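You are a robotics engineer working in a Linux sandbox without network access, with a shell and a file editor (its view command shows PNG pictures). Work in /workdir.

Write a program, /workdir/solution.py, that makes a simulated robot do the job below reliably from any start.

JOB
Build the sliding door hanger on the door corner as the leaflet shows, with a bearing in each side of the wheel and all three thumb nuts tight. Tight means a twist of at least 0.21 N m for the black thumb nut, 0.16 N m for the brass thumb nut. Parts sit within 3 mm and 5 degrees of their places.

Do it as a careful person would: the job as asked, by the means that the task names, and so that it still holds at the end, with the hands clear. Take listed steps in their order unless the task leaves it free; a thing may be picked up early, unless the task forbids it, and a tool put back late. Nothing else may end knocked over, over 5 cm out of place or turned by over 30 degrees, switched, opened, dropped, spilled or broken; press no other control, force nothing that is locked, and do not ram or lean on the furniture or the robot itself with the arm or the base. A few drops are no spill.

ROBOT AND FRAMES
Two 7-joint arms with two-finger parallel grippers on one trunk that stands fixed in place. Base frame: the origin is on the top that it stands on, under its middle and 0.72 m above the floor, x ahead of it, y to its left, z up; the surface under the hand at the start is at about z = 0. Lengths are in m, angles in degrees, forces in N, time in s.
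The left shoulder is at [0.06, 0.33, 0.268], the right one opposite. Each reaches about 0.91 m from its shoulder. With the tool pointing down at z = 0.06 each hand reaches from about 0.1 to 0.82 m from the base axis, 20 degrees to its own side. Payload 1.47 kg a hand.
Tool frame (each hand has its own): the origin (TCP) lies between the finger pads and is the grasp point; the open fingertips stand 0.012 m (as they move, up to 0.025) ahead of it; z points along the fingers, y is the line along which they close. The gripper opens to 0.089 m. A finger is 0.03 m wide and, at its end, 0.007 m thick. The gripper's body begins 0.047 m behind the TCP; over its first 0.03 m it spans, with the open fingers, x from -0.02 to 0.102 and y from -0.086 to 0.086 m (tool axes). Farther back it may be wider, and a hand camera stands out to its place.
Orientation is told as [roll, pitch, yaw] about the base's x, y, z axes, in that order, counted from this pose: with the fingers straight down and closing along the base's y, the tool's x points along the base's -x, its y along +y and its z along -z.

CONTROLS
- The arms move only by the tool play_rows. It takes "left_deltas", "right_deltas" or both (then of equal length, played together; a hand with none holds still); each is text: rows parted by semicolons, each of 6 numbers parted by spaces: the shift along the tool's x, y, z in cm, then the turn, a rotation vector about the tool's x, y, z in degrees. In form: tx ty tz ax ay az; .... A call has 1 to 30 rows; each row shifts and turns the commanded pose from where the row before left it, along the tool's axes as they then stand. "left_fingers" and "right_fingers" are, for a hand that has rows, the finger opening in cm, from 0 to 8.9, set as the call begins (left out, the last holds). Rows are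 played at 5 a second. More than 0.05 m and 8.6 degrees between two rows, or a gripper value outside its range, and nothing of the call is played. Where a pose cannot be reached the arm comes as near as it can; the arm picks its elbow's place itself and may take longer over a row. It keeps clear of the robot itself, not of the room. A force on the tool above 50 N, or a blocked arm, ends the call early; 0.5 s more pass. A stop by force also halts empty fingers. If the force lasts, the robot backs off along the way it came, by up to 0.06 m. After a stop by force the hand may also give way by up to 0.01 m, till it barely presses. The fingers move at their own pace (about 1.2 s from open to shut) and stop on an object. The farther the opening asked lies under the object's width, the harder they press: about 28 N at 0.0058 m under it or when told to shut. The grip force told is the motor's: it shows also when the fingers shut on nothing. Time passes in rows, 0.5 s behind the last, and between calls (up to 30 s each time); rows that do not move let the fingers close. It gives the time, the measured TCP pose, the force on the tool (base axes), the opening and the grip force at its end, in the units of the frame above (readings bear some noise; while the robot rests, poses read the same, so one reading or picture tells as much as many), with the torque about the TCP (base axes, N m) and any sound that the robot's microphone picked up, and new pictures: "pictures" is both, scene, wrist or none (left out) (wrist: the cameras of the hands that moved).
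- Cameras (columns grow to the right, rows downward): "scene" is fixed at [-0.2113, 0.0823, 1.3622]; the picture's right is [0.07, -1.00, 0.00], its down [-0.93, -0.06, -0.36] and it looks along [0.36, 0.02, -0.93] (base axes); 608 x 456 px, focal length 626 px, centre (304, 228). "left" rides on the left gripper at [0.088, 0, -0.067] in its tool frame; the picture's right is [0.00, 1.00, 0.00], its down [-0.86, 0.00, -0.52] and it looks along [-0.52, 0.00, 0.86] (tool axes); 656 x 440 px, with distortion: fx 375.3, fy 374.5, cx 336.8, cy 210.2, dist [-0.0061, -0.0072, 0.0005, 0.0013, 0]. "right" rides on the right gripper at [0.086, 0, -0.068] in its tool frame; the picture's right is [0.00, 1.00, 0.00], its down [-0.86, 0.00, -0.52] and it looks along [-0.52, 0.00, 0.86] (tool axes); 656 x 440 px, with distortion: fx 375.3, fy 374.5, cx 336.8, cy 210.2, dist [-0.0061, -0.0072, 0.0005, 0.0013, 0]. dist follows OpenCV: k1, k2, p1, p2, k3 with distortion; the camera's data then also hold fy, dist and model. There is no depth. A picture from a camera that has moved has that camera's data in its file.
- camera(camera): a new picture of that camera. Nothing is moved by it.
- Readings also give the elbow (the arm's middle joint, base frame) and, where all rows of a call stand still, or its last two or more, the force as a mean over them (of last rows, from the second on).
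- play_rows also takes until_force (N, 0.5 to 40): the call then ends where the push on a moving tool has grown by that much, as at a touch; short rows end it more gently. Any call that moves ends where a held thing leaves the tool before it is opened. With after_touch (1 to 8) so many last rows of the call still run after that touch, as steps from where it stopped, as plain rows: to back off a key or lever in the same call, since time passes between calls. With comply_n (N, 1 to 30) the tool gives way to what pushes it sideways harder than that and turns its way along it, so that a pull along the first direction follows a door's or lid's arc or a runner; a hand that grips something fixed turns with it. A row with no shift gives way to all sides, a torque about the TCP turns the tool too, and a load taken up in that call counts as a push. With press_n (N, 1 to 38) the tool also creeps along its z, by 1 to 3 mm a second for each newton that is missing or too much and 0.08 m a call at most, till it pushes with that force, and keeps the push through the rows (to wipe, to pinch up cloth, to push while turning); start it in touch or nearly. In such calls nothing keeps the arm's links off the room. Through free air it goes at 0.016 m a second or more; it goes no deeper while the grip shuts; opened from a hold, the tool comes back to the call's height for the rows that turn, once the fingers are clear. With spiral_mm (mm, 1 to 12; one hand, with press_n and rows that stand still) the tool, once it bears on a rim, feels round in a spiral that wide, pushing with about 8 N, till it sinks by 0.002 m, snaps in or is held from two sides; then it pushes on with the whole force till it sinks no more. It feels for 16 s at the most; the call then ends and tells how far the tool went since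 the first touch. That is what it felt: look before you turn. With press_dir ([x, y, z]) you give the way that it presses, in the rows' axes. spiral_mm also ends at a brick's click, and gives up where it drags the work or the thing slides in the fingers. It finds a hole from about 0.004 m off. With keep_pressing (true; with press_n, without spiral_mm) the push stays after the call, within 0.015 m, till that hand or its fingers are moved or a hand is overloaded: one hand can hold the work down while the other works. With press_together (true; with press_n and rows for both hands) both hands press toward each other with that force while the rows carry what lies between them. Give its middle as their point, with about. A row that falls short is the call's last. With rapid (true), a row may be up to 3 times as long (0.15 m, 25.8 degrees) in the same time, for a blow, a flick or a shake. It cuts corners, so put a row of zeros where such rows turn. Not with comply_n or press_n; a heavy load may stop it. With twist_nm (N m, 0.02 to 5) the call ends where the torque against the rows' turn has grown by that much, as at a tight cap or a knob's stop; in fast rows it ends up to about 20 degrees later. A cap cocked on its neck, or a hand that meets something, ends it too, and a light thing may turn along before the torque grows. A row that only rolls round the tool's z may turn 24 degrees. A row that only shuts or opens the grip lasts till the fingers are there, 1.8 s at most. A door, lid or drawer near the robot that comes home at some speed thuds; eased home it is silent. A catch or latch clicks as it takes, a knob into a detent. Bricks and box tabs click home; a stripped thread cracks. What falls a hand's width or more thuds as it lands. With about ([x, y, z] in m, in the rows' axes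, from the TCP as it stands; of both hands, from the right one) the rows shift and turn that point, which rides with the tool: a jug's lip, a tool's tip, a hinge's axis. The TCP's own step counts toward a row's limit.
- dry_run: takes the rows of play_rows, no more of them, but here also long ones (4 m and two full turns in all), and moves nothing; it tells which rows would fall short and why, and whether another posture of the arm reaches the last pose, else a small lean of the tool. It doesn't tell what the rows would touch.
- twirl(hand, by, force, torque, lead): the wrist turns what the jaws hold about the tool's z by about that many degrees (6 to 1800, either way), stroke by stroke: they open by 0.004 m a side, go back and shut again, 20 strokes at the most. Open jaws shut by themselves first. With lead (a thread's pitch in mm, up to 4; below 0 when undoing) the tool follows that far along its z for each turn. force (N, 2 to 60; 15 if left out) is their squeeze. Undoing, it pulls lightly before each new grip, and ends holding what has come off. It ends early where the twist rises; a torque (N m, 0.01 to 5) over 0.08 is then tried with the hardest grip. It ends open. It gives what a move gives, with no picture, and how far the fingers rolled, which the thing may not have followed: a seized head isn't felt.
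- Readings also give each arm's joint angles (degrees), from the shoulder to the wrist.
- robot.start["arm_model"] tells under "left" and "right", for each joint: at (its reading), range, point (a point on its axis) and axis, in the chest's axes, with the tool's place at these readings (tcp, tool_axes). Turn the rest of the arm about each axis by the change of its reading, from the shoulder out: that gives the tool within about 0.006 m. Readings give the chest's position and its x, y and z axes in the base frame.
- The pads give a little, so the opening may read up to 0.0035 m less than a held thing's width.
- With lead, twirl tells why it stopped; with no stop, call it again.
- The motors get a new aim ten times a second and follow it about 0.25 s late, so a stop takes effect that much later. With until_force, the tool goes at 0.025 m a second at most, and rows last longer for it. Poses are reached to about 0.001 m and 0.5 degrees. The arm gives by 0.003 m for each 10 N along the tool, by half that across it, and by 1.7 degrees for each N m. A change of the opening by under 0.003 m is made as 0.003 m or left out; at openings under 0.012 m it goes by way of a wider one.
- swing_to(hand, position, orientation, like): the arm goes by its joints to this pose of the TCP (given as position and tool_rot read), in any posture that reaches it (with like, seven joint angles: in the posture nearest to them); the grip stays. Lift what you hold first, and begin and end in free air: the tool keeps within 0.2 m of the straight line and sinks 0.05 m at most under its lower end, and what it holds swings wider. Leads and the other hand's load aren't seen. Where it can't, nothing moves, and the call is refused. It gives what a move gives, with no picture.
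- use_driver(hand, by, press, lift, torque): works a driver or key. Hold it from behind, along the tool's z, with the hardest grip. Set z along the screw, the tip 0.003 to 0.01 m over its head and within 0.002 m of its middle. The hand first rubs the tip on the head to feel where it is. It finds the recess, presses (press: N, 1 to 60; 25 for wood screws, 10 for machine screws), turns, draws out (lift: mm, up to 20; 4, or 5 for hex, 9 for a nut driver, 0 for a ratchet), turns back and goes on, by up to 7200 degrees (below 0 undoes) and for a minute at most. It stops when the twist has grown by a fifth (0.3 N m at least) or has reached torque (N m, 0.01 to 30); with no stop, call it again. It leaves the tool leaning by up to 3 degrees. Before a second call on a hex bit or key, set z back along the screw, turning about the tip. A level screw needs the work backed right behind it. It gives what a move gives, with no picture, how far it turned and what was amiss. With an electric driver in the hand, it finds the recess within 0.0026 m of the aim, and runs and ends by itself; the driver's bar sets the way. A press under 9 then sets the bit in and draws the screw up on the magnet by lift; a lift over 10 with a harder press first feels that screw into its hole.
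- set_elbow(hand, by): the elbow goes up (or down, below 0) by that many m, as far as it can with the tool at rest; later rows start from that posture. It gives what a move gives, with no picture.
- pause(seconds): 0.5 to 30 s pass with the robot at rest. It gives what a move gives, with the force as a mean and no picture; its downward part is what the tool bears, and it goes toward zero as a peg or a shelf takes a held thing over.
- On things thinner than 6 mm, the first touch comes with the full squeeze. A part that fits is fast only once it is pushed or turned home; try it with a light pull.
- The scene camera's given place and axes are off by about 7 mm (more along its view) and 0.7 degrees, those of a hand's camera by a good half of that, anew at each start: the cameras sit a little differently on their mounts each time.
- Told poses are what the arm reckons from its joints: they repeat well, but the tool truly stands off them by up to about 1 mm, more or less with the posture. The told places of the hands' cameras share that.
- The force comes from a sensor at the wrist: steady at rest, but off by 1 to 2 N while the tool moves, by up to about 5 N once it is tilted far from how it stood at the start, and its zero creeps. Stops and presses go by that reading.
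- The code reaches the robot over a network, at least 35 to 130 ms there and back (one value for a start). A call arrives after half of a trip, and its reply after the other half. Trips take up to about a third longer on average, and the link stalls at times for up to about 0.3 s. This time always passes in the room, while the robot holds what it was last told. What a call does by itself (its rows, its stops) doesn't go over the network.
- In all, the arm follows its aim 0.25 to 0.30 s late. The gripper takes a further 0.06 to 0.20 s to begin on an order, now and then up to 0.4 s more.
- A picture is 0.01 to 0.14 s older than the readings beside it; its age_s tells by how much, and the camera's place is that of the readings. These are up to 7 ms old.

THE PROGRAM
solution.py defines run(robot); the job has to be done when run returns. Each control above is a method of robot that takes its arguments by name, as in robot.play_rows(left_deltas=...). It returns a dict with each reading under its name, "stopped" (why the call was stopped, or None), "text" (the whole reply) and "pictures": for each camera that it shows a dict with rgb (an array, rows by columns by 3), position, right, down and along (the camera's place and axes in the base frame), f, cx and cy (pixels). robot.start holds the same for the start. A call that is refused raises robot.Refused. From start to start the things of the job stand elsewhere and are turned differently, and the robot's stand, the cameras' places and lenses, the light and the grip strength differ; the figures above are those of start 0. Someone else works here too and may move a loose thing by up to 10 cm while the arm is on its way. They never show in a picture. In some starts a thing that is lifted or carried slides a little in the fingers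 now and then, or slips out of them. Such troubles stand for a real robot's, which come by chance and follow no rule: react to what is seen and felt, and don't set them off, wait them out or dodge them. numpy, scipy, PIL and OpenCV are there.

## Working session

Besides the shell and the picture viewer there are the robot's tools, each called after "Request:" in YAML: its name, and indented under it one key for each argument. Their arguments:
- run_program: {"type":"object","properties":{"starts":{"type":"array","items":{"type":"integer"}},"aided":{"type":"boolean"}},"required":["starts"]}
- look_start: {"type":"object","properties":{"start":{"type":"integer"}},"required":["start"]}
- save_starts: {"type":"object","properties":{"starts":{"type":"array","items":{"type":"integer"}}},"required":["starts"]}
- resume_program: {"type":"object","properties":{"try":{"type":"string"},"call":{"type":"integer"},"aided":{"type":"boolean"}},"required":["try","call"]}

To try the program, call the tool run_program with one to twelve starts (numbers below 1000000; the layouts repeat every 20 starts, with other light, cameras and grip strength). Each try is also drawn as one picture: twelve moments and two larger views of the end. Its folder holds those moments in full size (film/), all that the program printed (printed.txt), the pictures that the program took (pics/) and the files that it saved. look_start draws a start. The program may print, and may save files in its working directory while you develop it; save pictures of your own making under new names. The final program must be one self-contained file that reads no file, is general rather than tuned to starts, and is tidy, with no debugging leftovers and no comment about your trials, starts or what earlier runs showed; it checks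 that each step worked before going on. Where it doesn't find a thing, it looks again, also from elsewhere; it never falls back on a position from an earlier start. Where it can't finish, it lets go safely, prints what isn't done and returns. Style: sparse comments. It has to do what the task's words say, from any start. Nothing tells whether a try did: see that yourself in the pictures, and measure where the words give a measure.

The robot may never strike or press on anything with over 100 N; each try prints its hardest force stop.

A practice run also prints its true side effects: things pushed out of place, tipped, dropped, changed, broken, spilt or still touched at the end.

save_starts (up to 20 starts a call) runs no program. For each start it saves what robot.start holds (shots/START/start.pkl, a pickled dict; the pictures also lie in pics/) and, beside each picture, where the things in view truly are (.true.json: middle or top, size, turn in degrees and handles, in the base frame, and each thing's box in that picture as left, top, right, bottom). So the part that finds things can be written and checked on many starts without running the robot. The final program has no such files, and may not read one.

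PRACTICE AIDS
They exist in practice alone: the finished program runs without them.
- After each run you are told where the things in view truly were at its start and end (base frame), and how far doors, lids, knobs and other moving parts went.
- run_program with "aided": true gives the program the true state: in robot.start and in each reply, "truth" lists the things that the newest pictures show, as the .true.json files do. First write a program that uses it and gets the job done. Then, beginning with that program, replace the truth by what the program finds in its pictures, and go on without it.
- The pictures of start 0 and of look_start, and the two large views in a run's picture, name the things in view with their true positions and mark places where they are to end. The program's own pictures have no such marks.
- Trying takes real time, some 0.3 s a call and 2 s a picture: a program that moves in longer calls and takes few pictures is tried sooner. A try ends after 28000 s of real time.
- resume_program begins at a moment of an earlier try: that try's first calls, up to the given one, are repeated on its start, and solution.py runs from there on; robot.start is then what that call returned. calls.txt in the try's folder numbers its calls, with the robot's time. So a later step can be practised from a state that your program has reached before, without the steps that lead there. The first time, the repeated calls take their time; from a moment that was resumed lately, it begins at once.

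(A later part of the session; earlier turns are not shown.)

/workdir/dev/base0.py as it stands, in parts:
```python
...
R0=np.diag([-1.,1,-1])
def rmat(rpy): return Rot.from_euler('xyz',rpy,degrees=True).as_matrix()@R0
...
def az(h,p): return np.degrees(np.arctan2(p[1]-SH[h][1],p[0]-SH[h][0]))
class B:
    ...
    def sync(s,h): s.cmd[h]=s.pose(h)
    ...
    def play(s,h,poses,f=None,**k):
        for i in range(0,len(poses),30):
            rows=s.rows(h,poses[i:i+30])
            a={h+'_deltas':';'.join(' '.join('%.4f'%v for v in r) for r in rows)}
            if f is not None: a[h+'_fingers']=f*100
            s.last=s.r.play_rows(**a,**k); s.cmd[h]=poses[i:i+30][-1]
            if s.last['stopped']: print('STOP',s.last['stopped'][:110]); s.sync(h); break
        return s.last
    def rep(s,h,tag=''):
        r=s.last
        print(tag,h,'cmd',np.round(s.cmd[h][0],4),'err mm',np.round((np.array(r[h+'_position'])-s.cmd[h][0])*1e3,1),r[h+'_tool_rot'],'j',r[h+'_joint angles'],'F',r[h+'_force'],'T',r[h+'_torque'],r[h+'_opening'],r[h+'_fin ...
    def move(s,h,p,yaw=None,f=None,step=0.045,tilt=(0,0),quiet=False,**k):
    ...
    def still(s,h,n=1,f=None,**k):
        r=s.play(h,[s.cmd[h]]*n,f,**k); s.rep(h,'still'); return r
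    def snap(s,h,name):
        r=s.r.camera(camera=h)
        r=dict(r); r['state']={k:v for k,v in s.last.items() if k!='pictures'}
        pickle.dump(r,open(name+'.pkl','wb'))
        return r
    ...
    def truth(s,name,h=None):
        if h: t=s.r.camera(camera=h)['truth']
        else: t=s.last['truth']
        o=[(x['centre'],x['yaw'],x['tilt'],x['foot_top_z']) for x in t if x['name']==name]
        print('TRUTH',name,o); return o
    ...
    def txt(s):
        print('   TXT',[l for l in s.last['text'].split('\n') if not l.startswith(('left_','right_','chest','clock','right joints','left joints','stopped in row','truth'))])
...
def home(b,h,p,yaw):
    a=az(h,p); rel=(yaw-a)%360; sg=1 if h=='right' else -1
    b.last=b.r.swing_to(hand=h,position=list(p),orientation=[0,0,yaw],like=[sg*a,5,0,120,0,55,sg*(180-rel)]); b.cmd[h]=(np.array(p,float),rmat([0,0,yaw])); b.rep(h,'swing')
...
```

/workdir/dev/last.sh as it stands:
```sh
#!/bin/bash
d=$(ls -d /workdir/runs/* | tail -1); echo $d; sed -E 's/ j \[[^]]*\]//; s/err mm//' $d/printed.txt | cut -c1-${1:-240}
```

```bash
cd /workdir; tail -3 runs/008_start0/calls.txt; cat dev/base0.py > solution.py; cat >> solution.py <<'EOF'
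import time
def run(robot):
    b=B(robot); h='left'
    b.last=robot.pause(seconds=0.5); b.sync('left'); b.sync('right')
    def tw(**k):
        t=time.time(); b.last=robot.twirl(hand=h,**k); b.sync(h); print('twirl',k,'stopped:',b.last['stopped'],'real',round(time.time()-t)); b.txt(); b.rep(h); b.truth('black thumb nut',h)
    b.still(h,2,press_n=4); b.txt(); b.sync(h); b.truth('black thumb nut',h)
    tw(by=720,lead=1.25,torque=0.3)
    print(b.last.keys())
    for i in range(3):
        tw(by=1800,lead=1.25,torque=0.3)
        if b.last['stopped']: break
    b.snap(h,'n1_tight')
    b.still(h,2,f=0.0)
    p,R=b.cmd[h]
    for i in range(8):
        R=R@Rot.from_rotvec([0,0,np.radians(3)]).as_matrix()
        b.play(h,[(p,R)]*3); b.rep(h); b.truth('black thumb nut')
    b.truth('black thumb nut',h)
    b.still(h,2,f=0.04); b.move(h,(p[0],p[1],0.14))
EOF
```

```text
232 268.5 s camera
233 271.4 s play_rows
234 271.4 s camera
```

Request:
resume_program:
  try: "runs/008_start0"
  call: 234
  aided: true

```text
start 0: the program ran to its end; ended at 521 s after 24 calls; force stops 0; side effects: none; picture: runs/009_start0/film.png
truly, at the start (base frame, m): axle bolt middle [0.165, -0.184, 0.03], turned -15.0 degrees; ball bearing middle [0.442, -0.113, 0.004], turned 141.0 degrees; ball bearing middle [0.102, 0.029, 0.004], turned 156.0 degrees; grooved wheel middle [0.212, -0.007, 0.011], turned -65.0 degrees; steel spacer middle [0.443, -0.228, 0.005], turned -43.0 degrees; hanger strap middle [0.238, 0.22, 0.021], turned -87.0 degrees; black washer middle [0.357, 0.483, 0.024], turned -83.0 degrees; black washer middle [0.364, 0.424, 0.024], turned -83.0 degrees; brass washer middle [0.372, 0.364, 0.024], turned -83.0 degrees; black thumb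 nut middle [0.565, 0.332, 0.006], turned -42.0 degrees; black thumb nut middle [0.543, 0.123, 0.006], turned 76.0 degrees; brass thumb nut middle [0.417, 0.397, 0.018], turned -73.0 degrees; leaflet middle [0.677, 0.063, 0.133], turned -90.0 degrees; washer board middle [0.404, 0.429, 0.014], turned -83.0 degrees; tape measure middle [0.73, 0.6, 0.033], turned -101.0 degrees
truly, at the end (base frame, m): grooved wheel middle [0.4, 0.025, 0.031], turned -65.0 degrees; hanger strap middle [0.4, 0.123, 0.056], turned -90.0 degrees; black washer middle [0.359, 0.484, 0.024], turned -83.0 degrees; black washer middle [0.4, 0.14, 0.06], turned -90.0 degrees; brass washer middle [0.401, 0.025, 0.06], turned -107.0 degrees; black thumb nut middle [0.4, 0.22, 0.064], turned 135.0 degrees; black thumb nut middle [0.543, 0.123, 0.006], turned 76.0 degrees; brass thumb nut middle [0.417, 0.397, 0.018], turned -74.0 degrees; strap rest middle [0.238, 0.22, 0.009], turned -87.0 degrees; washer board middle [0.404, 0.429, 0.014], turned -84.0 degrees; leaflet middle [0.677, 0.063, 0.133], turned -90.0 degrees
, 33.9, 13.0] F [-0.2, 0.0, 0.3] T [-0.06, -0.01, -0.02] 0.0273 28.1 t 508.4
 left cmd [0.3991 0.2203 0.0862] err mm [0.1 0.1 0. ] [0.6, 1.5, 174.4] j [8.7, -7.9, 9.3, 152.4, 2.8, 33.9, 10.1] F [0.2, 0.0, 0.1] T [0.09, -0.06, 0.18] 0.0275 27.9 t 509.7
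TRUTH black thumb nut [([0.4, 0.22, 0.064], 136.0, 0, [0.058, 0.07])]
 left cmd [0.3991 0.2203 0.0862] err mm [-0.1  0.1  0. ] [0.6, 1.4, 171.4] j [9.0, -7.9, 9.0, 152.4, 2.8, 33.9, 7.1] F [-0.6, -0.1, 0.3] T [0.04, -0.06, 0.13] 0.0275 27.3 t 510.9
TRUTH black thumb nut [([0.4, 0.22, 0.064], 136.0, 0, [0.058, 0.07])]
 left cmd [0.3991 0.2203 0.0862] err mm [0.  0.1 0. ] [0.5, 1.4, 168.4] j [9.3, -7.8, 8.7, 152.4, 2.8, 33.9, 4.0] F [0.0, -0.2, 0.3] T [-0.02, 0.03, 0.07] 0.0281 27.4 t 512.1
TRUTH black thumb nut [([0.4, 0.22, 0.064], 135.0, 0, [0.058, 0.07])]
 left cmd [0.3991 0.2203 0.0862] err mm [0.  0.2 0. ] [0.5, 1.4, 165.4] j [9.5, -7.8, 8.5, 152.3, 2.7, 34.0, 1.0] F [0.2, 0.4, 0.1] T [-0.05, -0.01, 0.2] 0.0281 28.1 t 513.3
TRUTH black thumb nut [([0.4, 0.22, 0.064], 135.0, 0, [0.058, 0.07])]
 left cmd [0.3991 0.2203 0.0862] err mm [ 0.   0.2 -0.1] [0.4, 1.4, 162.3] j [9.8, -7.8, 8.2, 152.3, 2.7, 34.0, -2.1] F [-0.3, -0.3, 0.2] T [0.06, -0.04, 0.06] 0.0281 27.4 t 514.5
TRUTH black thumb nut [([0.4, 0.22, 0.064], 135.0, 0, [0.058, 0.07])]
 left cmd [0.3991 0.2203 0.0862] err mm [ 0.   0.2 -0.1] [0.4, 1.4, 159.2] j [10.1, -7.8, 7.9, 152.3, 2.7, 34.1, -5.2] F [-0.3, 0.0, 0.2] T [-0.13, 0.01, -0.01] 0.0275 28.2 t 515.7
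TRUTH black thumb nut [([0.4, 0.22, 0.064], 135.0, 0, [0.058, 0.07])]
 left cmd [0.3991 0.2203 0.0862] err mm [-0.2  0.3 -0.1] [0.1, 1.8, 156.1] j [10.3, -8.0, 7.7, 152.7, 2.5, 33.5, -8.1] F [-0.3, 0.3, 0.2] T [0.13, -0.07, 0.02] 0.0275 28.3 t 516.9
TRUTH black thumb nut [([0.4, 0.22, 0.064], 135.0, 0, [0.058, 0.07])]
 left cmd [0.3991 0.2203 0.0862] err mm [-0.2  0.3 -0.1] [0.1, 1.8, 153.2] j [10.6, -8.0, 7.4, 152.7, 2.6, 33.5, -11.0] F [-0.3, 0.2, 0.2] T [0.06, -0.07, -0.03] 0.0273 28.5 t 518.1
TRUTH black thumb nut [([0.4, 0.22, 0.064], 135.0, 0, [0.058, 0.07])]
TRUTH black thumb nut [([0.4, 0.22, 0.064], 135.0, 0, [0.058, 0.07])]
still left cmd [0.3991 0.2203 0.0862] err mm [-0.2  0.3 -0.2] [0.1, 1.8, 153.2] j [10.6, -8.0, 7.4, 152.7, 2.5, 33.5, -11.0] F [-0.2, 0.2, 0.0] T [-0.02, -0.03, 0.0] 0.0403 0.0 t 519.6
 left cmd [0.3991 0.2203 0.14  ] err mm [-0.3 -0.1  0.3] [-0.1, 0.3, 153.2] j [10.7, -14.9, 7.2, 147.9, 2.5, 46.5, -10.8] F [-0.2, 0.3, 0.2] T [-0.04, -0.03, 0.0] 0.0403 0.0 t 520.6
```

```bash
cd /workdir; dev/last.sh 400 | grep -v '^   TXT \[\]'
```

```text
/workdir/runs/009_start0
still left cmd [0.3997 0.2202 0.0973]  [0. 0. 0.] [-0.3, 0.2, 150.3] F [-2.0, 1.4, 5.3] T [0.0, 0.05, 0.03] 0.0273 27.0 t 273.5
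TRUTH black thumb nut [([0.4, 0.22, 0.074], -73.0, 0, [0.068, 0.08])]
twirl {'by': 720, 'lead': 1.25, 'torque': 0.3} stopped: None real 71
   TXT ['fingers rolled: 720.0', 'strokes: 6']
 left cmd [0.3995 0.2202 0.0956]  [0. 0. 0.] [-0.4, 0.0, 150.1] F [0.0, 0.1, -0.2] T [-0.02, -0.01, 0.0] 0.0412 0.1 t 325.3
TRUTH black thumb nut [([0.4, 0.22, 0.072], -73.0, 0, [0.066, 0.078])]
dict_keys(['stopped', 'text', 'clock', 'left_position', 'left_tool_rot', 'left_force', 'left_mean force', 'left_torque', 'left_opening', 'left_finger_force', 'left_joint angles', 'left_elbow', 'right_position', 'right_tool_rot', 'right_force', 'right_mean force', 'right_torque', 'right_opening', 'right_finger_force', 'right_joint angles', 'right_elbow', 'chest position', 'chest axes', 'fingers rol
twirl {'by': 1800, 'lead': 1.25, 'torque': 0.3} stopped: None real 77
   TXT ['fingers rolled: 1040.0', 'strokes: 7']
 left cmd [0.4002 0.2205 0.0919]  [0. 0. 0.] [-0.8, -0.9, 10.1] F [-0.3, 0.1, -0.3] T [-0.01, -0.05, 0.0] 0.0412 0.1 t 390.4
TRUTH black thumb nut [([0.4, 0.22, 0.068], -34.0, 0, [0.062, 0.074])]
twirl {'by': 1800, 'lead': 1.25, 'torque': 0.3} stopped: None real 62
   TXT ['fingers rolled: 900.0', 'strokes: 6']
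 left cmd [0.3997 0.2204 0.0885]  [0. 0. 0.] [-1.3, -0.6, 9.6] F [-0.1, 0.0, -0.1] T [0.0, -0.02, 0.0] 0.0412 0.0 t 453.0
TRUTH black thumb nut [([0.4, 0.22, 0.065], 145.0, 0, [0.059, 0.071])]
twirl {'by': 1800, 'lead': 1.25, 'torque': 0.3} stopped: the twist at the wrist rose to the torque asked for real 62
   TXT ['fingers rolled: 362.0', 'strokes: 6', 'stopped: the twist at the wrist rose to the torque asked for']
 left cmd [0.3991 0.2203 0.0862]  [0. 0. 0.] [0.6, 1.4, 177.1] F [-0.1, 0.3, 0.2] T [-0.03, -0.01, 0.0] 0.0415 0.2 t 506.8
TRUTH black thumb nut [([0.4, 0.22, 0.064], 136.0, 0, [0.058, 0.07])]
still left cmd [0.3991 0.2203 0.0862]  [0.  0.  0.1] [0.6, 1.4, 177.2] F [-0.2, 0.0, 0.3] T [-0.06, -0.01, -0.02] 0.0273 28.1 t 508.4
 left cmd [0.3991 0.2203 0.0862]  [0.1 0.1 0. ] [0.6, 1.5, 174.4] F [0.2, 0.0, 0.1] T [0.09, -0.06, 0.18] 0.0275 27.9 t 509.7
TRUTH black thumb nut [([0.4, 0.22, 0.064], 136.0, 0, [0.058, 0.07])]
 left cmd [0.3991 0.2203 0.0862]  [-0.1  0.1  0. ] [0.6, 1.4, 171.4] F [-0.6, -0.1, 0.3] T [0.04, -0.06, 0.13] 0.0275 27.3 t 510.9
TRUTH black thumb nut [([0.4, 0.22, 0.064], 136.0, 0, [0.058, 0.07])]
 left cmd [0.3991 0.2203 0.0862]  [0.  0.1 0. ] [0.5, 1.4, 168.4] F [0.0, -0.2, 0.3] T [-0.02, 0.03, 0.07] 0.0281 27.4 t 512.1
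TRUTH black thumb nut [([0.4, 0.22, 0.064], 135.0, 0, [0.058, 0.07])]
 left cmd [0.3991 0.2203 0.0862]  [0.  0.2 0. ] [0.5, 1.4, 165.4] F [0.2, 0.4, 0.1] T [-0.05, -0.01, 0.2] 0.0281 28.1 t 513.3
TRUTH black thumb nut [([0.4, 0.22, 0.064], 135.0, 0, [0.058, 0.07])]
 left cmd [0.3991 0.2203 0.0862]  [ 0.   0.2 -0.1] [0.4, 1.4, 162.3] F [-0.3, -0.3, 0.2] T [0.06, -0.04, 0.06] 0.0281 27.4 t 514.5
TRUTH black thumb nut [([0.4, 0.22, 0.064], 135.0, 0, [0.058, 0.07])]
 left cmd [0.3991 0.2203 0.0862]  [ 0.   0.2 -0.1] [0.4, 1.4, 159.2] F [-0.3, 0.0, 0.2] T [-0.13, 0.01, -0.01] 0.0275 28.2 t 515.7
TRUTH black thumb nut [([0.4, 0.22, 0.064], 135.0, 0, [0.058, 0.07])]
 left cmd [0.3991 0.2203 0.0862]  [-0.2  0.3 -0.1] [0.1, 1.8, 156.1] F [-0.3, 0.3, 0.2] T [0.13, -0.07, 0.02] 0.0275 28.3 t 516.9
TRUTH black thumb nut [([0.4, 0.22, 0.064], 135.0, 0, [0.058, 0.07])]
 left cmd [0.3991 0.2203 0.0862]  [-0.2  0.3 -0.1] [0.1, 1.8, 153.2] F [-0.3, 0.2, 0.2] T [0.06, -0.07, -0.03] 0.0273 28.5 t 518.1
TRUTH black thumb nut [([0.4, 0.22, 0.064], 135.0, 0, [0.058, 0.07])]
TRUTH black thumb nut [([0.4, 0.22, 0.064], 135.0, 0, [0.058, 0.07])]
still left cmd [0.3991 0.2203 0.0862]  [-0.2  0.3 -0.2] [0.1, 1.8, 153.2] F [-0.2, 0.2, 0.0] T [-0.02, -0.03, 0.0] 0.0403 0.0 t 519.6
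 left cmd [0.3991 0.2203 0.14  ]  [-0.3 -0.1  0.3] [-0.1, 0.3, 153.2] F [-0.2, 0.3, 0.2] T [-0.04, -0.03, 0.0] 0.0403 0.0 t 520.6
```

```bash
cd /workdir; cat dev/base0.py > solution.py; cat >> solution.py <<'EOF'
def run(robot):
    b=B(robot)
    def spin(h,rel):
        p,R=b.cmd[h]; y0=Rot.from_matrix(R@R0).as_euler('xyz',degrees=True)[2]
        d=rel-(y0-az(h,p))%360; n=int(np.ceil(abs(d)/23))
        if n: b.play(h,[(p,rmat([0,0,y0+d*(i+1)/n])) for i in range(n)]+[(p,rmat([0,0,y0+d]))])
    def sw(h,p,rel):
        try: home(b,h,p,(rel+az(h,p)+180)%360-180)
        except robot.Refused as e: print('REFUSED',e); b.move(h,p,rel+az(h,p))
    k=0
    sw('left',(0.32,0.44,0.32),45); sw('right',(0.32,-0.44,0.32),45)
    for h,s in (('right',-1),('left',1)):
        b.move(h,(0.32,s*0.42,0.30))
        for rel in (45,135,225,315): spin(h,rel); b.snap(h,'s%02d_%s'%(k,h)); k+=1
        p=(0.34,s*0.11,0.30); b.move(h,p,315+az(h,p))
        for rel in (315,225,135,45): spin(h,rel); b.snap(h,'s%02d_%s'%(k,h)); k+=1
        p=(0.47,s*0.08,0.31); b.move(h,p,180); b.still(h); b.snap(h,'s%02d_%s'%(k,h)); k+=1
        b.move(h,(0.30,s*0.52,0.30),180+az(h,(0.30,s*0.52)))
EOF
```

```text
(no output)
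```

Request:
run_program:
  starts: [100,101,102,103,104,105,106,107,108,109,110,111]
  aided: true

```text
start 100: the program ran to its end; ended at 59 s after 44 calls; force stops 0; side effects: none; picture: runs/010_start100/film.png
truly, at the start (base frame, m): axle bolt middle [0.165, -0.184, 0.03], turned -15.0 degrees; ball bearing middle [0.442, -0.113, 0.004], turned 141.0 degrees; ball bearing middle [0.102, 0.029, 0.004], turned 156.0 degrees; grooved wheel middle [0.212, -0.007, 0.011], turned -65.0 degrees; steel spacer middle [0.443, -0.228, 0.005], turned -43.0 degrees; hanger strap middle [0.238, 0.22, 0.021], turned -87.0 degrees; black washer middle [0.357, 0.483, 0.024], turned -83.0 degrees; black washer middle [0.364, 0.424, 0.024], turned -83.0 degrees; brass washer middle [0.372, 0.364, 0.024], turned -83.0 degrees; black thumb nut middle [0.565, 0.332, 0.006], turned -42.0 degrees; black thumb nut middle [0.543, 0.123, 0.006], turned 76.0 degrees; brass thumb nut middle [0.417, 0.397, 0.018], turned -73.0 degrees; washer board middle [0.404, 0.429, 0.014], turned -83.0 degrees; leaflet middle [0.677, 0.063, 0.133], turned -90.0 degrees; strap rest middle [0.238, 0.22, 0.009], turned -87.0 degrees; tape measure middle [0.73, 0.6, 0.033], turned -101.0 degrees
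truly, at the end (base frame, m): axle bolt middle [0.165, -0.184, 0.03], turned -15.0 degrees; ball bearing middle [0.442, -0.113, 0.004], turned 141.0 degrees; ball bearing middle [0.102, 0.029, 0.004], turned 156.0 degrees; grooved wheel middle [0.212, -0.007, 0.011], turned -65.0 degrees; steel spacer middle [0.443, -0.228, 0.005], turned -43.0 degrees; hanger strap middle [0.238, 0.22, 0.021], turned -87.0 degrees; black washer middle [0.357, 0.483, 0.024], turned -83.0 degrees; black washer middle [0.364, 0.424, 0.024], turned -83.0 degrees; brass washer middle [0.372, 0.364, 0.024], turned -83.0 degrees; black thumb nut middle [0.565, 0.332, 0.006], turned -42.0 degrees; black thumb nut middle [0.543, 0.123, 0.006], turned 76.0 degrees; brass thumb nut middle [0.417, 0.397, 0.018], turned -73.0 degrees; washer board middle [0.404, 0.429, 0.014], turned -83.0 degrees; strap rest middle [0.238, 0.22, 0.009], turned -87.0 degrees
swing left cmd [0.32 0.44 0.32] err mm [0.3 0.1 0.2] [0.1, -0.1, 68.0] j [-20.4, -38.8, -1.7, 135.4, -1.3, 83.4, -133.6] F [0.4, 0.0, -0.1] T [0.01, 0.05, 0.0] 0.0887 0.1 t 6.5
swing right cmd [ 0.32 -0.44  0.32] err mm [0.  0.6 0.2] [-0.2, 0.0, 22.3] j [-24.7, -39.0, 1.4, 135.5, 0.8, 83.4, 134.0] F [0.2, -0.3, -0.2] T [0.05, 0.03, 0.0] 0.0887 0.1 t 12.7
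 right cmd [ 0.32 -0.42  0.3 ] err mm [ 0.2 -0.1 -0.8] [-0.2, 0.1, 22.3] j [-23.9, -40.9, 3.6, 140.0, 2.2, 80.8, 136.2] F [0.2, 0.2, -0.8] T [-0.02, 0.04, 0.0] 0.0887 0.1 t 13.5
 right cmd [ 0.34 -0.11  0.3 ] err mm [ 0.1  0.3 -0.2] [-0.2, -0.2, -6.9] j [93.5, -35.1, -42.4, 127.2, -23.4, 81.1, -112.5] F [0.2, 0.4, 0.2] T [-0.05, 0.02, 0.0] 0.0887 0.1 t 21.9
 right cmd [ 0.47 -0.08  0.31] err mm [0.  0.2 0.3] [0.1, 0.0, 179.9] j [42.5, 0.2, -11.1, 103.2, 0.0, 76.7, 31.5] F [-0.1, 0.1, -0.3] T [-0.02, -0.02, 0.0] 0.0887 0.0 t 30.4
still right cmd [ 0.47 -0.08  0.31] err mm [0.1 0.3 0.3] [0.1, 0.0, 179.8] j [42.5, 0.2, -11.1, 103.2, 0.0, 76.7, 31.6] F [-0.1, 0.3, -0.1] T [-0.05, -0.02, 0.0] 0.0887 0.0 t 31.2
 right cmd [ 0.3  -0.52  0.3 ] err mm [0.3 0.8 0.2] [0.1, 0.1, 141.6] j [15.5, -46.6, -37.2, 134.2, -26.3, 86.3, 28.2] F [0.1, 0.2, -0.1] T [-0.03, 0.02, 0.0] 0.0887 0.1 t 34.9
 left cmd [0.32 0.42 0.3 ] err mm [-0.1 -0.1 -0.2] [0.2, -0.2, 68.1] j [-19.2, -40.7, 0.2, 139.8, -0.1, 80.9, -130.9] F [0.2, -0.3, 0.0] T [0.03, 0.03, 0.0] 0.0887 0.0 t 35.7
 left cmd [0.34 0.11 0.3 ] err mm [-0.2 -0.2 -0.4] [0.0, 0.0, -83.4] j [-52.8, -66.2, 52.9, 123.4, 48.7, 103.7, 87.1] F [0.3, 0.1, 0.1] T [-0.03, 0.04, 0.01] 0.0887 0.0 t 44.4
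 left cmd [0.47 0.08 0.31] err mm [0.5 0.  1.6] [0.0, -0.1, -179.8] j [-22.1, 0.5, 53.7, 102.8, -0.3, 77.0, 31.7] F [0.4, -0.5, 0.0] T [0.07, 0.07, 0.01] 0.0887 0.0 t 54.8
still left cmd [0.47 0.08 0.31] err mm [0.3 0.2 1.4] [0.0, -0.1, -180.0] j [-22.1, 0.4, 53.6, 102.9, -0.3, 77.0, 31.6] F [0.1, -0.3, 0.0] T [0.04, 0.02, 0.01] 0.0887 0.1 t 55.6
 left cmd [0.3  0.52 0.3 ] err mm [0.8 0.  0.8] [-0.2, 0.0, -141.6] j [-46.1, -34.2, 6.1, 135.5, 3.3, 78.6, -3.3] F [0.2, 0.0, 0.1] T [0.0, 0.02, 0.0] 0.0887 0.1 t 59.4

start 101: the program ran to its end; ended at 57 s after 44 calls; force stops 0; side effects: none; picture: runs/010_start101/film.png
truly, at the start (base frame, m): axle bolt middle [0.193, -0.139, 0.03], turned 144.0 degrees; ball bearing middle [0.374, -0.34, 0.004], turned -151.0 degrees; ball bearing middle [0.337, -0.24, 0.004], turned -112.0 degrees; grooved wheel middle [0.473, -0.254, 0.011], turned -102.0 degrees; steel spacer middle [0.405, -0.252, 0.005], turned 67.0 degrees; hanger strap middle [0.217, 0.048, 0.021], turned -94.0 degrees; black washer middle [0.36, 0.39, 0.024], turned -90.0 degrees; black washer middle [0.36, 0.33, 0.024], turned -90.0 degrees; brass washer middle [0.36, 0.27, 0.024], turned -90.0 degrees; black thumb nut middle [0.228, 0.348, 0.006], turned 165.0 degrees; black thumb nut middle [0.554, 0.413, 0.006], turned 154.0 degrees; brass thumb nut middle [0.294, 0.19, 0.006], turned -159.0 degrees; strap rest middle [0.217, 0.047, 0.009], turned -94.0 degrees; washer board middle [0.4, 0.33, 0.014], turned -90.0 degrees; leaflet middle [0.673, 0.104, 0.133], turned -93.0 degrees
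truly, at the end (base frame, m): axle bolt middle [0.193, -0.139, 0.03], turned 144.0 degrees; ball bearing middle [0.374, -0.34, 0.004], turned -151.0 degrees; ball bearing middle [0.337, -0.24, 0.004], turned -112.0 degrees; grooved wheel middle [0.473, -0.254, 0.011], turned -102.0 degrees; steel spacer middle [0.405, -0.252, 0.005], turned 67.0 degrees; hanger strap middle [0.217, 0.048, 0.021], turned -94.0 degrees; black washer middle [0.36, 0.39, 0.024], turned -90.0 degrees; black washer middle [0.36, 0.33, 0.024], turned -90.0 degrees; brass washer middle [0.36, 0.27, 0.024], turned -90.0 degrees; black thumb nut middle [0.228, 0.348, 0.006], turned 165.0 degrees; black thumb nut middle [0.554, 0.413, 0.006], turned 154.0 degrees; brass thumb nut middle [0.294, 0.19, 0.006], turned -159.0 degrees; washer board middle [0.4, 0.33, 0.014], turned -90.0 degrees
swing left cmd [0.32 0.44 0.32] err mm [-0.3 -0.5 -0.1] [-0.1, -0.1, 67.9] j [-20.2, -39.1, -1.8, 135.6, -1.2, 83.3, -133.7] F [-0.1, 0.0, 0.2] T [0.0, -0.02, -0.01] 0.0889 0.0 t 6.4
swing right cmd [ 0.32 -0.44  0.32] err mm [-0.6  0.4  0. ] [-0.1, -0.2, 22.2] j [-24.2, -39.1, 0.8, 135.6, 0.7, 83.3, 134.2] F [0.1, 0.1, 0.0] T [-0.01, 0.01, 0.0] 0.0889 0.1 t 12.5
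 right cmd [ 0.32 -0.42  0.3 ] err mm [-0.3  0.2 -0.3] [-0.1, -0.2, 22.3] j [-23.4, -41.1, 3.1, 140.1, 2.0, 80.8, 136.3] F [0.0, 0.0, 0.1] T [0.0, -0.01, 0.01] 0.0889 0.1 t 13.2
 right cmd [ 0.34 -0.11  0.3 ] err mm [-0.6  0.9 -0.5] [-0.3, 0.0, -6.9] j [92.9, -34.6, -42.0, 127.2, -22.8, 81.0, -113.0] F [-0.4, 0.1, -0.3] T [-0.01, -0.03, 0.02] 0.0889 0.1 t 21.2
 right cmd [ 0.47 -0.08  0.31] err mm [ 0.3 -0.1  0.7] [0.1, 0.0, -179.9] j [43.7, 0.2, -12.4, 103.1, -0.1, 76.8, 31.3] F [0.2, 0.2, -0.1] T [-0.04, 0.03, 0.01] 0.0889 0.1 t 29.2
still right cmd [ 0.47 -0.08  0.31] err mm [0.2 0.4 0.6] [0.1, 0.0, 179.9] j [43.7, 0.3, -12.3, 103.0, 0.0, 76.8, 31.5] F [0.0, 0.3, -0.1] T [-0.04, 0.01, 0.01] 0.0889 0.1 t 29.9
 right cmd [ 0.3  -0.52  0.3 ] err mm [1.  0.3 0.9] [0.0, 0.1, 141.6] j [15.9, -46.6, -37.5, 134.0, -26.4, 86.3, 28.3] F [0.4, 0.0, 0.0] T [-0.02, 0.05, 0.01] 0.0889 0.1 t 33.5
 left cmd [0.32 0.42 0.3 ] err mm [-0.2  0.1 -0.3] [0.0, -0.1, 68.0] j [-19.1, -40.9, 0.0, 140.0, -0.1, 80.8, -131.1] F [-0.1, 0.0, 0.0] T [-0.01, -0.02, 0.0] 0.0889 0.0 t 34.3
 left cmd [0.34 0.11 0.3 ] err mm [-0.3 -0.5 -0.2] [0.1, 0.2, -83.1] j [-52.8, -66.2, 53.0, 123.3, 48.6, 103.7, 87.4] F [0.0, 0.0, 0.0] T [0.01, 0.0, 0.0] 0.0889 0.0 t 42.7
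 left cmd [0.47 0.08 0.31] err mm [-0.2  0.   0.6] [0.1, -0.3, -180.0] j [-25.2, 0.5, 56.8, 102.9, -0.3, 77.0, 31.6] F [0.1, 0.0, 0.4] T [0.0, 0.0, -0.01] 0.0889 0.1 t 52.5
still left cmd [0.47 0.08 0.31] err mm [-0.3  0.   0.7] [0.0, -0.3, 179.9] j [-25.2, 0.5, 56.8, 103.0, -0.2, 77.0, 31.5] F [0.0, -0.1, 0.2] T [0.02, -0.01, 0.0] 0.0889 0.0 t 53.2
 left cmd [0.3  0.52 0.3 ] err mm [ 0.7 -0.2  1.6] [0.0, 0.0, -141.6] j [-46.3, -34.2, 6.1, 135.4, 3.5, 78.7, -3.5] F [0.2, -0.1, 0.2] T [0.02, 0.03, 0.0] 0.0889 0.2 t 56.8

start 102: the program ran to its end; ended at 60 s after 44 calls; force stops 0; side effects: none; picture: runs/010_start102/film.png
truly, at the start (base frame, m): axle bolt middle [0.302, -0.16, 0.03], turned 146.0 degrees; ball bearing middle [0.331, -0.086, 0.004], turned 89.0 degrees; ball bearing middle [0.409, -0.238, 0.004], turned -163.0 degrees; grooved wheel middle [0.048, -0.166, 0.011], turned -153.0 degrees; hanger strap middle [0.128, 0.083, 0.021], turned -94.0 degrees; black washer middle [0.307, 0.519, 0.024], turned -93.0 degrees; black washer middle [0.304, 0.459, 0.024], turned -93.0 degrees; brass washer middle [0.301, 0.4, 0.024], turned -93.0 degrees; black thumb nut middle [0.431, 0.517, 0.012], turned 35.0 degrees; black thumb nut middle [0.136, 0.463, 0.006], turned 45.0 degrees; brass thumb nut middle [0.407, 0.375, 0.018], turned -58.0 degrees; leaflet middle [0.59, 0.09, 0.133], turned -82.0 degrees; washer board middle [0.344, 0.458, 0.014], turned -93.0 degrees; strap rest middle [0.128, 0.083, 0.009], turned -94.0 degrees; tape measure middle [0.63, 0.6, 0.033], turned -101.0 degrees
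truly, at the end (base frame, m): axle bolt middle [0.302, -0.16, 0.03], turned 146.0 degrees; ball bearing middle [0.331, -0.086, 0.004], turned 89.0 degrees; ball bearing middle [0.409, -0.238, 0.004], turned -163.0 degrees; grooved wheel middle [0.048, -0.166, 0.011], turned -153.0 degrees; steel spacer middle [0.151, -0.117, 0.005], turned -31.0 degrees; hanger strap middle [0.128, 0.083, 0.021], turned -94.0 degrees; black washer middle [0.307, 0.519, 0.024], turned -93.0 degrees; black washer middle [0.304, 0.459, 0.024], turned -93.0 degrees; brass washer middle [0.301, 0.4, 0.024], turned -93.0 degrees; black thumb nut middle [0.431, 0.517, 0.012], turned 35.0 degrees; black thumb nut middle [0.136, 0.463, 0.006], turned 45.0 degrees; brass thumb nut middle [0.407, 0.375, 0.018], turned -58.0 degrees; washer board middle [0.344, 0.458, 0.014], turned -93.0 degrees; louver slat middle [0.33, -0.835, 0.031], turned -90.0 degrees; tape measure middle [0.63, 0.6, 0.033], turned -101.0 degrees; louver slat middle [0.33, -0.875, 0.031], turned -90.0 degrees
swing left cmd [0.32 0.44 0.32] err mm [0.1 0.1 0.5] [-0.2, -0.1, 68.1] j [-20.2, -39.0, -2.0, 135.5, -1.2, 83.3, -133.5] F [0.2, 0.3, 0.0] T [-0.05, 0.03, 0.0] 0.0889 0.1 t 6.3
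swing right cmd [ 0.32 -0.44  0.32] err mm [-0.4 -0.3 -0.2] [0.0, -0.3, 22.0] j [-24.2, -39.0, 0.7, 135.6, 0.6, 83.3, 134.3] F [0.2, 0.0, 0.1] T [0.0, 0.05, 0.0] 0.0889 0.0 t 12.3
 right cmd [ 0.32 -0.42  0.3 ] err mm [-0.2 -0.3 -0.1] [-0.1, -0.1, 22.1] j [-23.3, -40.9, 3.0, 139.9, 2.0, 80.9, 136.5] F [0.7, -0.5, 0.4] T [0.08, 0.12, 0.0] 0.0889 0.0 t 13.1
 right cmd [ 0.34 -0.11  0.3 ] err mm [-0.2 -1.   0. ] [0.1, -0.2, -7.0] j [93.2, -35.5, -42.2, 127.5, -23.4, 81.0, -112.5] F [0.1, 0.0, -0.1] T [0.0, 0.02, 0.0] 0.0889 0.1 t 22.3
 right cmd [ 0.47 -0.08  0.31] err mm [0.1 0.2 0.5] [-0.2, 0.0, -179.8] j [44.0, 0.0, -12.7, 103.4, 0.2, 76.5, 31.1] F [0.0, 0.3, -0.4] T [-0.05, 0.01, 0.0] 0.0889 0.0 t 31.5
still right cmd [ 0.47 -0.08  0.31] err mm [0.  0.1 0.7] [-0.3, 0.0, -180.0] j [44.0, -0.1, -12.7, 103.4, 0.2, 76.4, 31.2] F [0.0, 0.2, -0.1] T [-0.03, 0.01, 0.0] 0.0889 0.1 t 32.3
 right cmd [ 0.3  -0.52  0.3 ] err mm [-0.9 -0.7  0.4] [-0.4, -0.3, 141.6] j [15.9, -46.8, -37.9, 133.9, -26.2, 86.6, 27.9] F [0.2, -0.4, -0.1] T [0.04, 0.03, -0.01] 0.0889 0.0 t 35.2
 left cmd [0.32 0.42 0.3 ] err mm [-0.5  0.2 -0.3] [0.0, 0.0, 68.2] j [-19.0, -40.8, -0.1, 139.9, -0.1, 80.9, -130.9] F [0.0, 0.3, -0.7] T [-0.04, 0.01, 0.01] 0.0889 0.1 t 36.0
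 left cmd [0.34 0.11 0.3 ] err mm [ 0.1  0.3 -0.3] [0.1, 0.0, -83.2] j [-52.2, -65.6, 53.0, 123.6, 48.3, 103.0, 87.6] F [0.0, 0.2, -0.3] T [-0.03, 0.01, 0.0] 0.0889 0.0 t 45.4
 left cmd [0.47 0.08 0.31] err mm [0.1 0.1 1.2] [0.1, 0.0, 179.9] j [-21.9, 0.1, 53.2, 103.2, 0.0, 76.7, 31.2] F [0.0, 0.5, -0.2] T [-0.08, 0.01, 0.0] 0.0889 0.0 t 56.4
still left cmd [0.47 0.08 0.31] err mm [-0.1  0.3  1. ] [0.1, 0.0, 179.7] j [-21.9, 0.0, 53.2, 103.3, 0.1, 76.7, 31.0] F [-0.1, 0.4, -0.3] T [-0.07, -0.01, 0.0] 0.0889 0.1 t 57.2
 left cmd [0.3  0.52 0.3 ] err mm [0.  0.4 1. ] [-0.1, -0.1, -141.6] j [-45.1, -34.2, 5.2, 135.5, 2.8, 78.7, -3.0] F [0.2, 0.5, -0.3] T [-0.06, 0.03, 0.0] 0.0889 0.0 t 60.2

start 103: the program ran to its end; ended at 53 s after 44 calls; force stops 0; side effects: none; picture: runs/010_start103/film.png
truly, at the start (base frame, m): axle bolt middle [0.335, -0.267, 0.03], turned 98.0 degrees; ball bearing middle [0.137, -0.007, 0.004], turned -78.0 degrees; ball bearing middle [0.491, -0.248, 0.004], turned -68.0 degrees; grooved wheel middle [0.158, -0.166, 0.011], turned 92.0 degrees; steel spacer middle [0.399, -0.414, 0.005], turned 89.0 degrees; hanger strap middle [0.271, -0.064, 0.021], turned -81.0 degrees; black washer middle [0.356, 0.369, 0.024], turned -85.0 degrees; black washer middle [0.361, 0.309, 0.024], turned -85.0 degrees; brass washer middle [0.366, 0.25, 0.024], turned -85.0 degrees; black thumb nut middle [0.18, 0.284, 0.006], turned -131.0 degrees; black thumb nut middle [0.596, 0.229, 0.006], turned 142.0 degrees; brass thumb nut middle [0.365, 0.46, 0.006], turned 43.0 degrees; washer board middle [0.401, 0.313, 0.014], turned -85.0 degrees; strap rest middle [0.271, -0.065, 0.009], turned -81.0 degrees; leaflet middle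 [0.679, -0.083, 0.133], turned -101.0 degrees
truly, at the end (base frame, m): axle bolt middle [0.335, -0.267, 0.03], turned 98.0 degrees; ball bearing middle [0.137, -0.007, 0.004], turned -78.0 degrees; ball bearing middle [0.491, -0.248, 0.004], turned -68.0 degrees; grooved wheel middle [0.158, -0.166, 0.011], turned 92.0 degrees; steel spacer middle [0.399, -0.414, 0.005], turned 89.0 degrees; hanger strap middle [0.271, -0.064, 0.021], turned -81.0 degrees; black washer middle [0.356, 0.369, 0.024], turned -85.0 degrees; black washer middle [0.361, 0.309, 0.024], turned -85.0 degrees; brass washer middle [0.366, 0.25, 0.024], turned -85.0 degrees; black thumb nut middle [0.18, 0.284, 0.006], turned -131.0 degrees; black thumb nut middle [0.596, 0.229, 0.006], turned 142.0 degrees; brass thumb nut middle [0.365, 0.46, 0.006], turned 43.0 degrees; washer board middle [0.401, 0.313, 0.014], turned -85.0 degrees
swing left cmd [0.32 0.44 0.32] err mm [ 0.1  0.1 -0.3] [0.1, 0.1, 67.9] j [-20.8, -38.8, -1.5, 135.4, -0.9, 83.4, -134.0] F [0.6, -0.1, 0.3] T [0.03, 0.05, 0.01] 0.0887 0.0 t 2.4
swing right cmd [ 0.32 -0.44  0.32] err mm [-0.2  0.2  0. ] [0.1, -0.2, 22.3] j [-24.5, -39.0, 1.0, 135.5, 0.9, 83.4, 133.9] F [0.2, 0.3, 0.2] T [-0.05, 0.03, 0.0] 0.0887 0.1 t 8.6
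 right cmd [ 0.32 -0.42  0.3 ] err mm [0.3 0.1 0.2] [0.0, -0.1, 22.4] j [-23.7, -40.8, 3.3, 139.8, 2.3, 80.9, 136.1] F [-0.1, 0.4, -0.1] T [-0.05, -0.02, 0.0] 0.0887 0.0 t 9.3
 right cmd [ 0.34 -0.11  0.3 ] err mm [-0.1  0.8  0.2] [-0.4, 0.2, -6.6] j [93.9, -34.9, -42.8, 126.8, -23.1, 81.5, -112.9] F [0.1, 0.1, -0.2] T [-0.01, 0.01, 0.0] 0.0887 0.0 t 17.4
 right cmd [ 0.47 -0.08  0.31] err mm [0.  0.3 0.9] [0.0, -0.1, -180.0] j [43.8, 0.2, -12.4, 103.0, 0.0, 76.8, 31.3] F [-0.1, 0.1, -0.1] T [-0.02, -0.01, 0.01] 0.0887 0.0 t 25.7
still right cmd [ 0.47 -0.08  0.31] err mm [-0.3  0.2  0.8] [0.0, 0.0, 179.9] j [43.8, 0.1, -12.4, 103.2, 0.0, 76.7, 31.5] F [-0.1, -0.1, -0.2] T [0.01, -0.01, 0.0] 0.0887 0.1 t 26.4
 right cmd [ 0.3  -0.52  0.3 ] err mm [0.6 0.2 1.2] [-0.2, -0.1, 141.7] j [15.3, -46.4, -37.3, 133.9, -25.9, 86.3, 27.7] F [0.2, 0.4, -0.1] T [-0.06, 0.03, 0.0] 0.0887 0.1 t 30.0
 left cmd [0.32 0.42 0.3 ] err mm [-0.1  0.2 -0.8] [0.1, 0.0, 67.9] j [-19.5, -40.6, 0.3, 139.8, 0.1, 80.9, -131.4] F [0.1, 0.1, -0.3] T [-0.02, 0.01, 0.0] 0.0887 0.3 t 30.8
 left cmd [0.34 0.11 0.3 ] err mm [-0.4 -0.3  0. ] [0.0, 0.0, -83.1] j [-52.7, -66.1, 52.9, 123.4, 48.6, 103.7, 87.4] F [0.3, 0.2, 0.0] T [-0.03, 0.05, 0.0] 0.0887 0.0 t 39.3
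 left cmd [0.47 0.08 0.31] err mm [0.  0.  0.9] [-0.1, -0.3, -180.0] j [-22.0, 0.5, 53.6, 102.9, -0.3, 77.1, 31.7] F [0.0, 0.3, 0.2] T [-0.05, 0.0, 0.0] 0.0887 0.0 t 49.2
still left cmd [0.47 0.08 0.31] err mm [0.  0.  0.9] [-0.1, -0.3, 179.9] j [-21.9, 0.5, 53.5, 102.9, -0.4, 77.1, 31.6] F [0.0, 0.4, 0.1] T [-0.04, 0.0, 0.0] 0.0887 0.2 t 50.0
 left cmd [0.3  0.52 0.3 ] err mm [-0.8  0.8  1.2] [0.0, 0.1, -141.7] j [-45.8, -34.4, 5.5, 135.6, 3.2, 78.6, -3.6] F [0.1, 0.5, -0.3] T [-0.05, 0.02, 0.01] 0.0887 0.1 t 52.8

start 104: the program ran to its end; ended at 57 s after 44 calls; force stops 0; side effects: none; picture: runs/010_start104/film.png
truly, at the start (base frame, m): axle bolt middle [0.279, -0.452, 0.03], turned -23.0 degrees; ball bearing middle [0.57, 0.048, 0.004], turned 121.0 degrees; ball bearing middle [0.43, -0.224, 0.004], turned -73.0 degrees; grooved wheel middle [0.238, -0.111, 0.011], turned 66.0 degrees; steel spacer middle [0.374, -0.368, 0.005], turned 77.0 degrees; hanger strap middle [0.219, 0.078, 0.021], turned -58.0 degrees; black washer middle [0.363, 0.41, 0.024], turned -93.0 degrees; black washer middle [0.36, 0.35, 0.024], turned -93.0 degrees; brass washer middle [0.357, 0.291, 0.024], turned -93.0 degrees; black thumb nut middle [0.295, 0.475, 0.006], turned 166.0 degrees; black thumb nut middle [0.186, 0.337, 0.006], turned -22.0 degrees; brass thumb nut middle [0.26, 0.289, 0.006], turned 9.0 degrees; washer board middle [0.4, 0.348, 0.014], turned -93.0 degrees; strap rest middle [0.219, 0.077, 0.009], turned -58.0 degrees; leaflet middle [0.712, 0.082, 0.133], turned -88.0 degrees
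truly, at the end (base frame, m): axle bolt middle [0.279, -0.452, 0.03], turned -23.0 degrees; ball bearing middle [0.57, 0.048, 0.004], turned 121.0 degrees; ball bearing middle [0.43, -0.224, 0.004], turned -73.0 degrees; grooved wheel middle [0.238, -0.111, 0.011], turned 66.0 degrees; steel spacer middle [0.374, -0.368, 0.005], turned 77.0 degrees; hanger strap middle [0.219, 0.078, 0.021], turned -58.0 degrees; black washer middle [0.363, 0.41, 0.024], turned -93.0 degrees; black washer middle [0.36, 0.35, 0.024], turned -93.0 degrees; brass washer middle [0.357, 0.291, 0.024], turned -93.0 degrees; black thumb nut middle [0.295, 0.475, 0.006], turned 166.0 degrees; black thumb nut middle [0.186, 0.337, 0.006], turned -22.0 degrees; brass thumb nut middle [0.26, 0.289, 0.006], turned 9.0 degrees; washer board middle [0.4, 0.348, 0.014], turned -93.0 degrees
swing left cmd [0.32 0.44 0.32] err mm [ 0.5  0.  -0.5] [0.1, -0.1, 67.9] j [-20.5, -38.8, -1.6, 135.4, -1.1, 83.3, -133.7] F [-0.1, 0.0, -0.2] T [0.0, -0.01, 0.0] 0.0887 0.1 t 2.8
swing right cmd [ 0.32 -0.44  0.32] err mm [-0.5 -0.1  0.2] [-0.1, 0.0, 22.2] j [-24.6, -39.0, 1.1, 135.5, 0.7, 83.4, 134.1] F [-0.1, -0.1, 0.1] T [0.02, -0.01, 0.0] 0.0887 0.0 t 9.0
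 right cmd [ 0.32 -0.42  0.3 ] err mm [-0.4  0.   0. ] [-0.1, 0.0, 22.2] j [-23.7, -40.9, 3.4, 139.9, 2.1, 80.9, 136.3] F [0.1, -0.2, -0.2] T [0.04, 0.02, -0.01] 0.0887 0.0 t 9.8
 right cmd [ 0.34 -0.11  0.3 ] err mm [-0.5  0.1 -0.2] [0.1, 0.1, -6.8] j [92.6, -34.9, -42.0, 127.3, -22.6, 80.8, -113.3] F [-0.1, 0.0, 0.0] T [0.0, -0.02, 0.0] 0.0887 0.1 t 18.8
 right cmd [ 0.47 -0.08  0.31] err mm [0.5 0.  0.3] [0.1, -0.2, 180.0] j [43.5, 0.3, -12.2, 103.0, 0.1, 76.9, 31.3] F [-0.1, 0.1, 0.0] T [-0.02, -0.01, 0.0] 0.0887 0.0 t 27.5
still right cmd [ 0.47 -0.08  0.31] err mm [0.  0.  0.1] [0.1, -0.1, 179.9] j [43.5, 0.2, -12.1, 103.1, 0.0, 76.8, 31.5] F [0.0, 0.0, 0.0] T [0.01, -0.01, 0.0] 0.0887 0.1 t 28.4
 right cmd [ 0.3  -0.52  0.3 ] err mm [0.8 0.9 0.2] [0.1, 0.1, 141.6] j [15.9, -46.7, -37.4, 134.2, -26.5, 86.3, 28.4] F [0.1, 0.1, 0.0] T [-0.01, 0.02, 0.0] 0.0887 0.1 t 32.2
 left cmd [0.32 0.42 0.3 ] err mm [ 0.  -0.4 -0.8] [0.2, -0.2, 67.8] j [-19.2, -40.7, 0.3, 139.9, -0.1, 80.8, -131.1] F [-0.2, 0.1, -0.2] T [-0.02, -0.02, 0.0] 0.0887 0.1 t 33.1
 left cmd [0.34 0.11 0.3 ] err mm [-0.6 -0.4 -0.4] [0.1, 0.0, -83.1] j [-52.6, -66.1, 52.9, 123.5, 48.6, 103.6, 87.5] F [-0.2, 0.2, 0.4] T [-0.05, -0.03, 0.01] 0.0887 0.1 t 42.2
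 left cmd [0.47 0.08 0.31] err mm [ 0.2 -0.9  1.6] [0.1, -0.2, -179.9] j [-25.0, 0.5, 56.7, 102.8, -0.3, 77.0, 31.7] F [-0.1, 0.2, -0.2] T [-0.02, -0.02, 0.01] 0.0887 0.1 t 52.8
still left cmd [0.47 0.08 0.31] err mm [ 0.2 -0.4  1.4] [0.1, -0.2, 180.0] j [-25.1, 0.4, 56.6, 102.9, -0.2, 77.0, 31.6] F [-0.1, 0.2, -0.3] T [-0.04, -0.02, 0.01] 0.0887 0.0 t 53.6
 left cmd [0.3  0.52 0.3 ] err mm [ 0.8 -0.9  0.8] [-0.3, 0.0, -141.6] j [-46.1, -34.3, 6.2, 135.6, 3.3, 78.6, -3.2] F [-0.1, 0.0, 0.1] T [0.01, -0.02, 0.01] 0.0887 0.1 t 57.4

start 105: the program ran to its end; ended at 54 s after 44 calls; force stops 0; side effects: none; picture: runs/010_start105/film.png
truly, at the start (base frame, m): axle bolt middle [0.252, -0.309, 0.03], turned -132.0 degrees; ball bearing middle [0.492, -0.422, 0.004], turned -16.0 degrees; ball bearing middle [0.352, -0.566, 0.004], turned -123.0 degrees; grooved wheel middle [0.531, -0.287, 0.011], turned 33.0 degrees; steel spacer middle [0.394, -0.293, 0.005], turned 62.0 degrees; hanger strap middle [0.231, -0.055, 0.021], turned -97.0 degrees; black washer middle [0.377, 0.287, 0.024], turned -87.0 degrees; black washer middle [0.379, 0.227, 0.024], turned -87.0 degrees; brass washer middle [0.382, 0.167, 0.024], turned -87.0 degrees; black thumb nut middle [0.3, 0.263, 0.006], turned -98.0 degrees; black thumb nut middle [0.563, 0.095, 0.006], turned 49.0 degrees; brass thumb nut middle [0.41, 0.405, 0.006], turned -23.0 degrees; washer board middle [0.419, 0.228, 0.014], turned -87.0 degrees; strap rest middle [0.231, -0.056, 0.009], turned -97.0 degrees; leaflet middle [0.703, -0.038, 0.133], turned -87.0 degrees
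truly, at the end (base frame, m): axle bolt middle [0.252, -0.309, 0.03], turned -132.0 degrees; ball bearing middle [0.492, -0.422, 0.004], turned -16.0 degrees; ball bearing middle [0.352, -0.566, 0.004], turned -123.0 degrees; grooved wheel middle [0.531, -0.287, 0.011], turned 33.0 degrees; steel spacer middle [0.394, -0.293, 0.005], turned 62.0 degrees; hanger strap middle [0.231, -0.055, 0.021], turned -97.0 degrees; black washer middle [0.377, 0.287, 0.024], turned -87.0 degrees; black washer middle [0.379, 0.227, 0.024], turned -87.0 degrees; brass washer middle [0.382, 0.167, 0.024], turned -87.0 degrees; black thumb nut middle [0.3, 0.263, 0.006], turned -98.0 degrees; black thumb nut middle [0.563, 0.095, 0.006], turned 49.0 degrees; brass thumb nut middle [0.41, 0.405, 0.006], turned -23.0 degrees; washer board middle [0.419, 0.228, 0.014], turned -87.0 degrees
swing left cmd [0.32 0.44 0.32] err mm [-0.6  0.4 -0.2] [-0.1, 0.0, 67.7] j [-20.6, -39.0, -1.7, 135.6, -1.1, 83.4, -134.1] F [-0.2, 0.2, 0.2] T [-0.02, -0.03, 0.0] 0.0887 0.1 t 1.9
swing right cmd [ 0.32 -0.44  0.32] err mm [ 0.  -0.5  0.4] [0.0, -0.3, 22.0] j [-23.5, -38.9, 0.3, 135.5, 0.3, 83.3, 134.6] F [0.2, -0.1, 0.0] T [0.01, 0.03, 0.0] 0.0887 0.1 t 8.1
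 right cmd [ 0.32 -0.42  0.3 ] err mm [-0.6 -0.4 -0.4] [0.0, 0.0, 22.1] j [-22.7, -40.9, 2.5, 139.9, 1.7, 80.9, 136.8] F [0.3, 0.2, -0.3] T [-0.02, 0.03, 0.0] 0.0887 0.0 t 8.9
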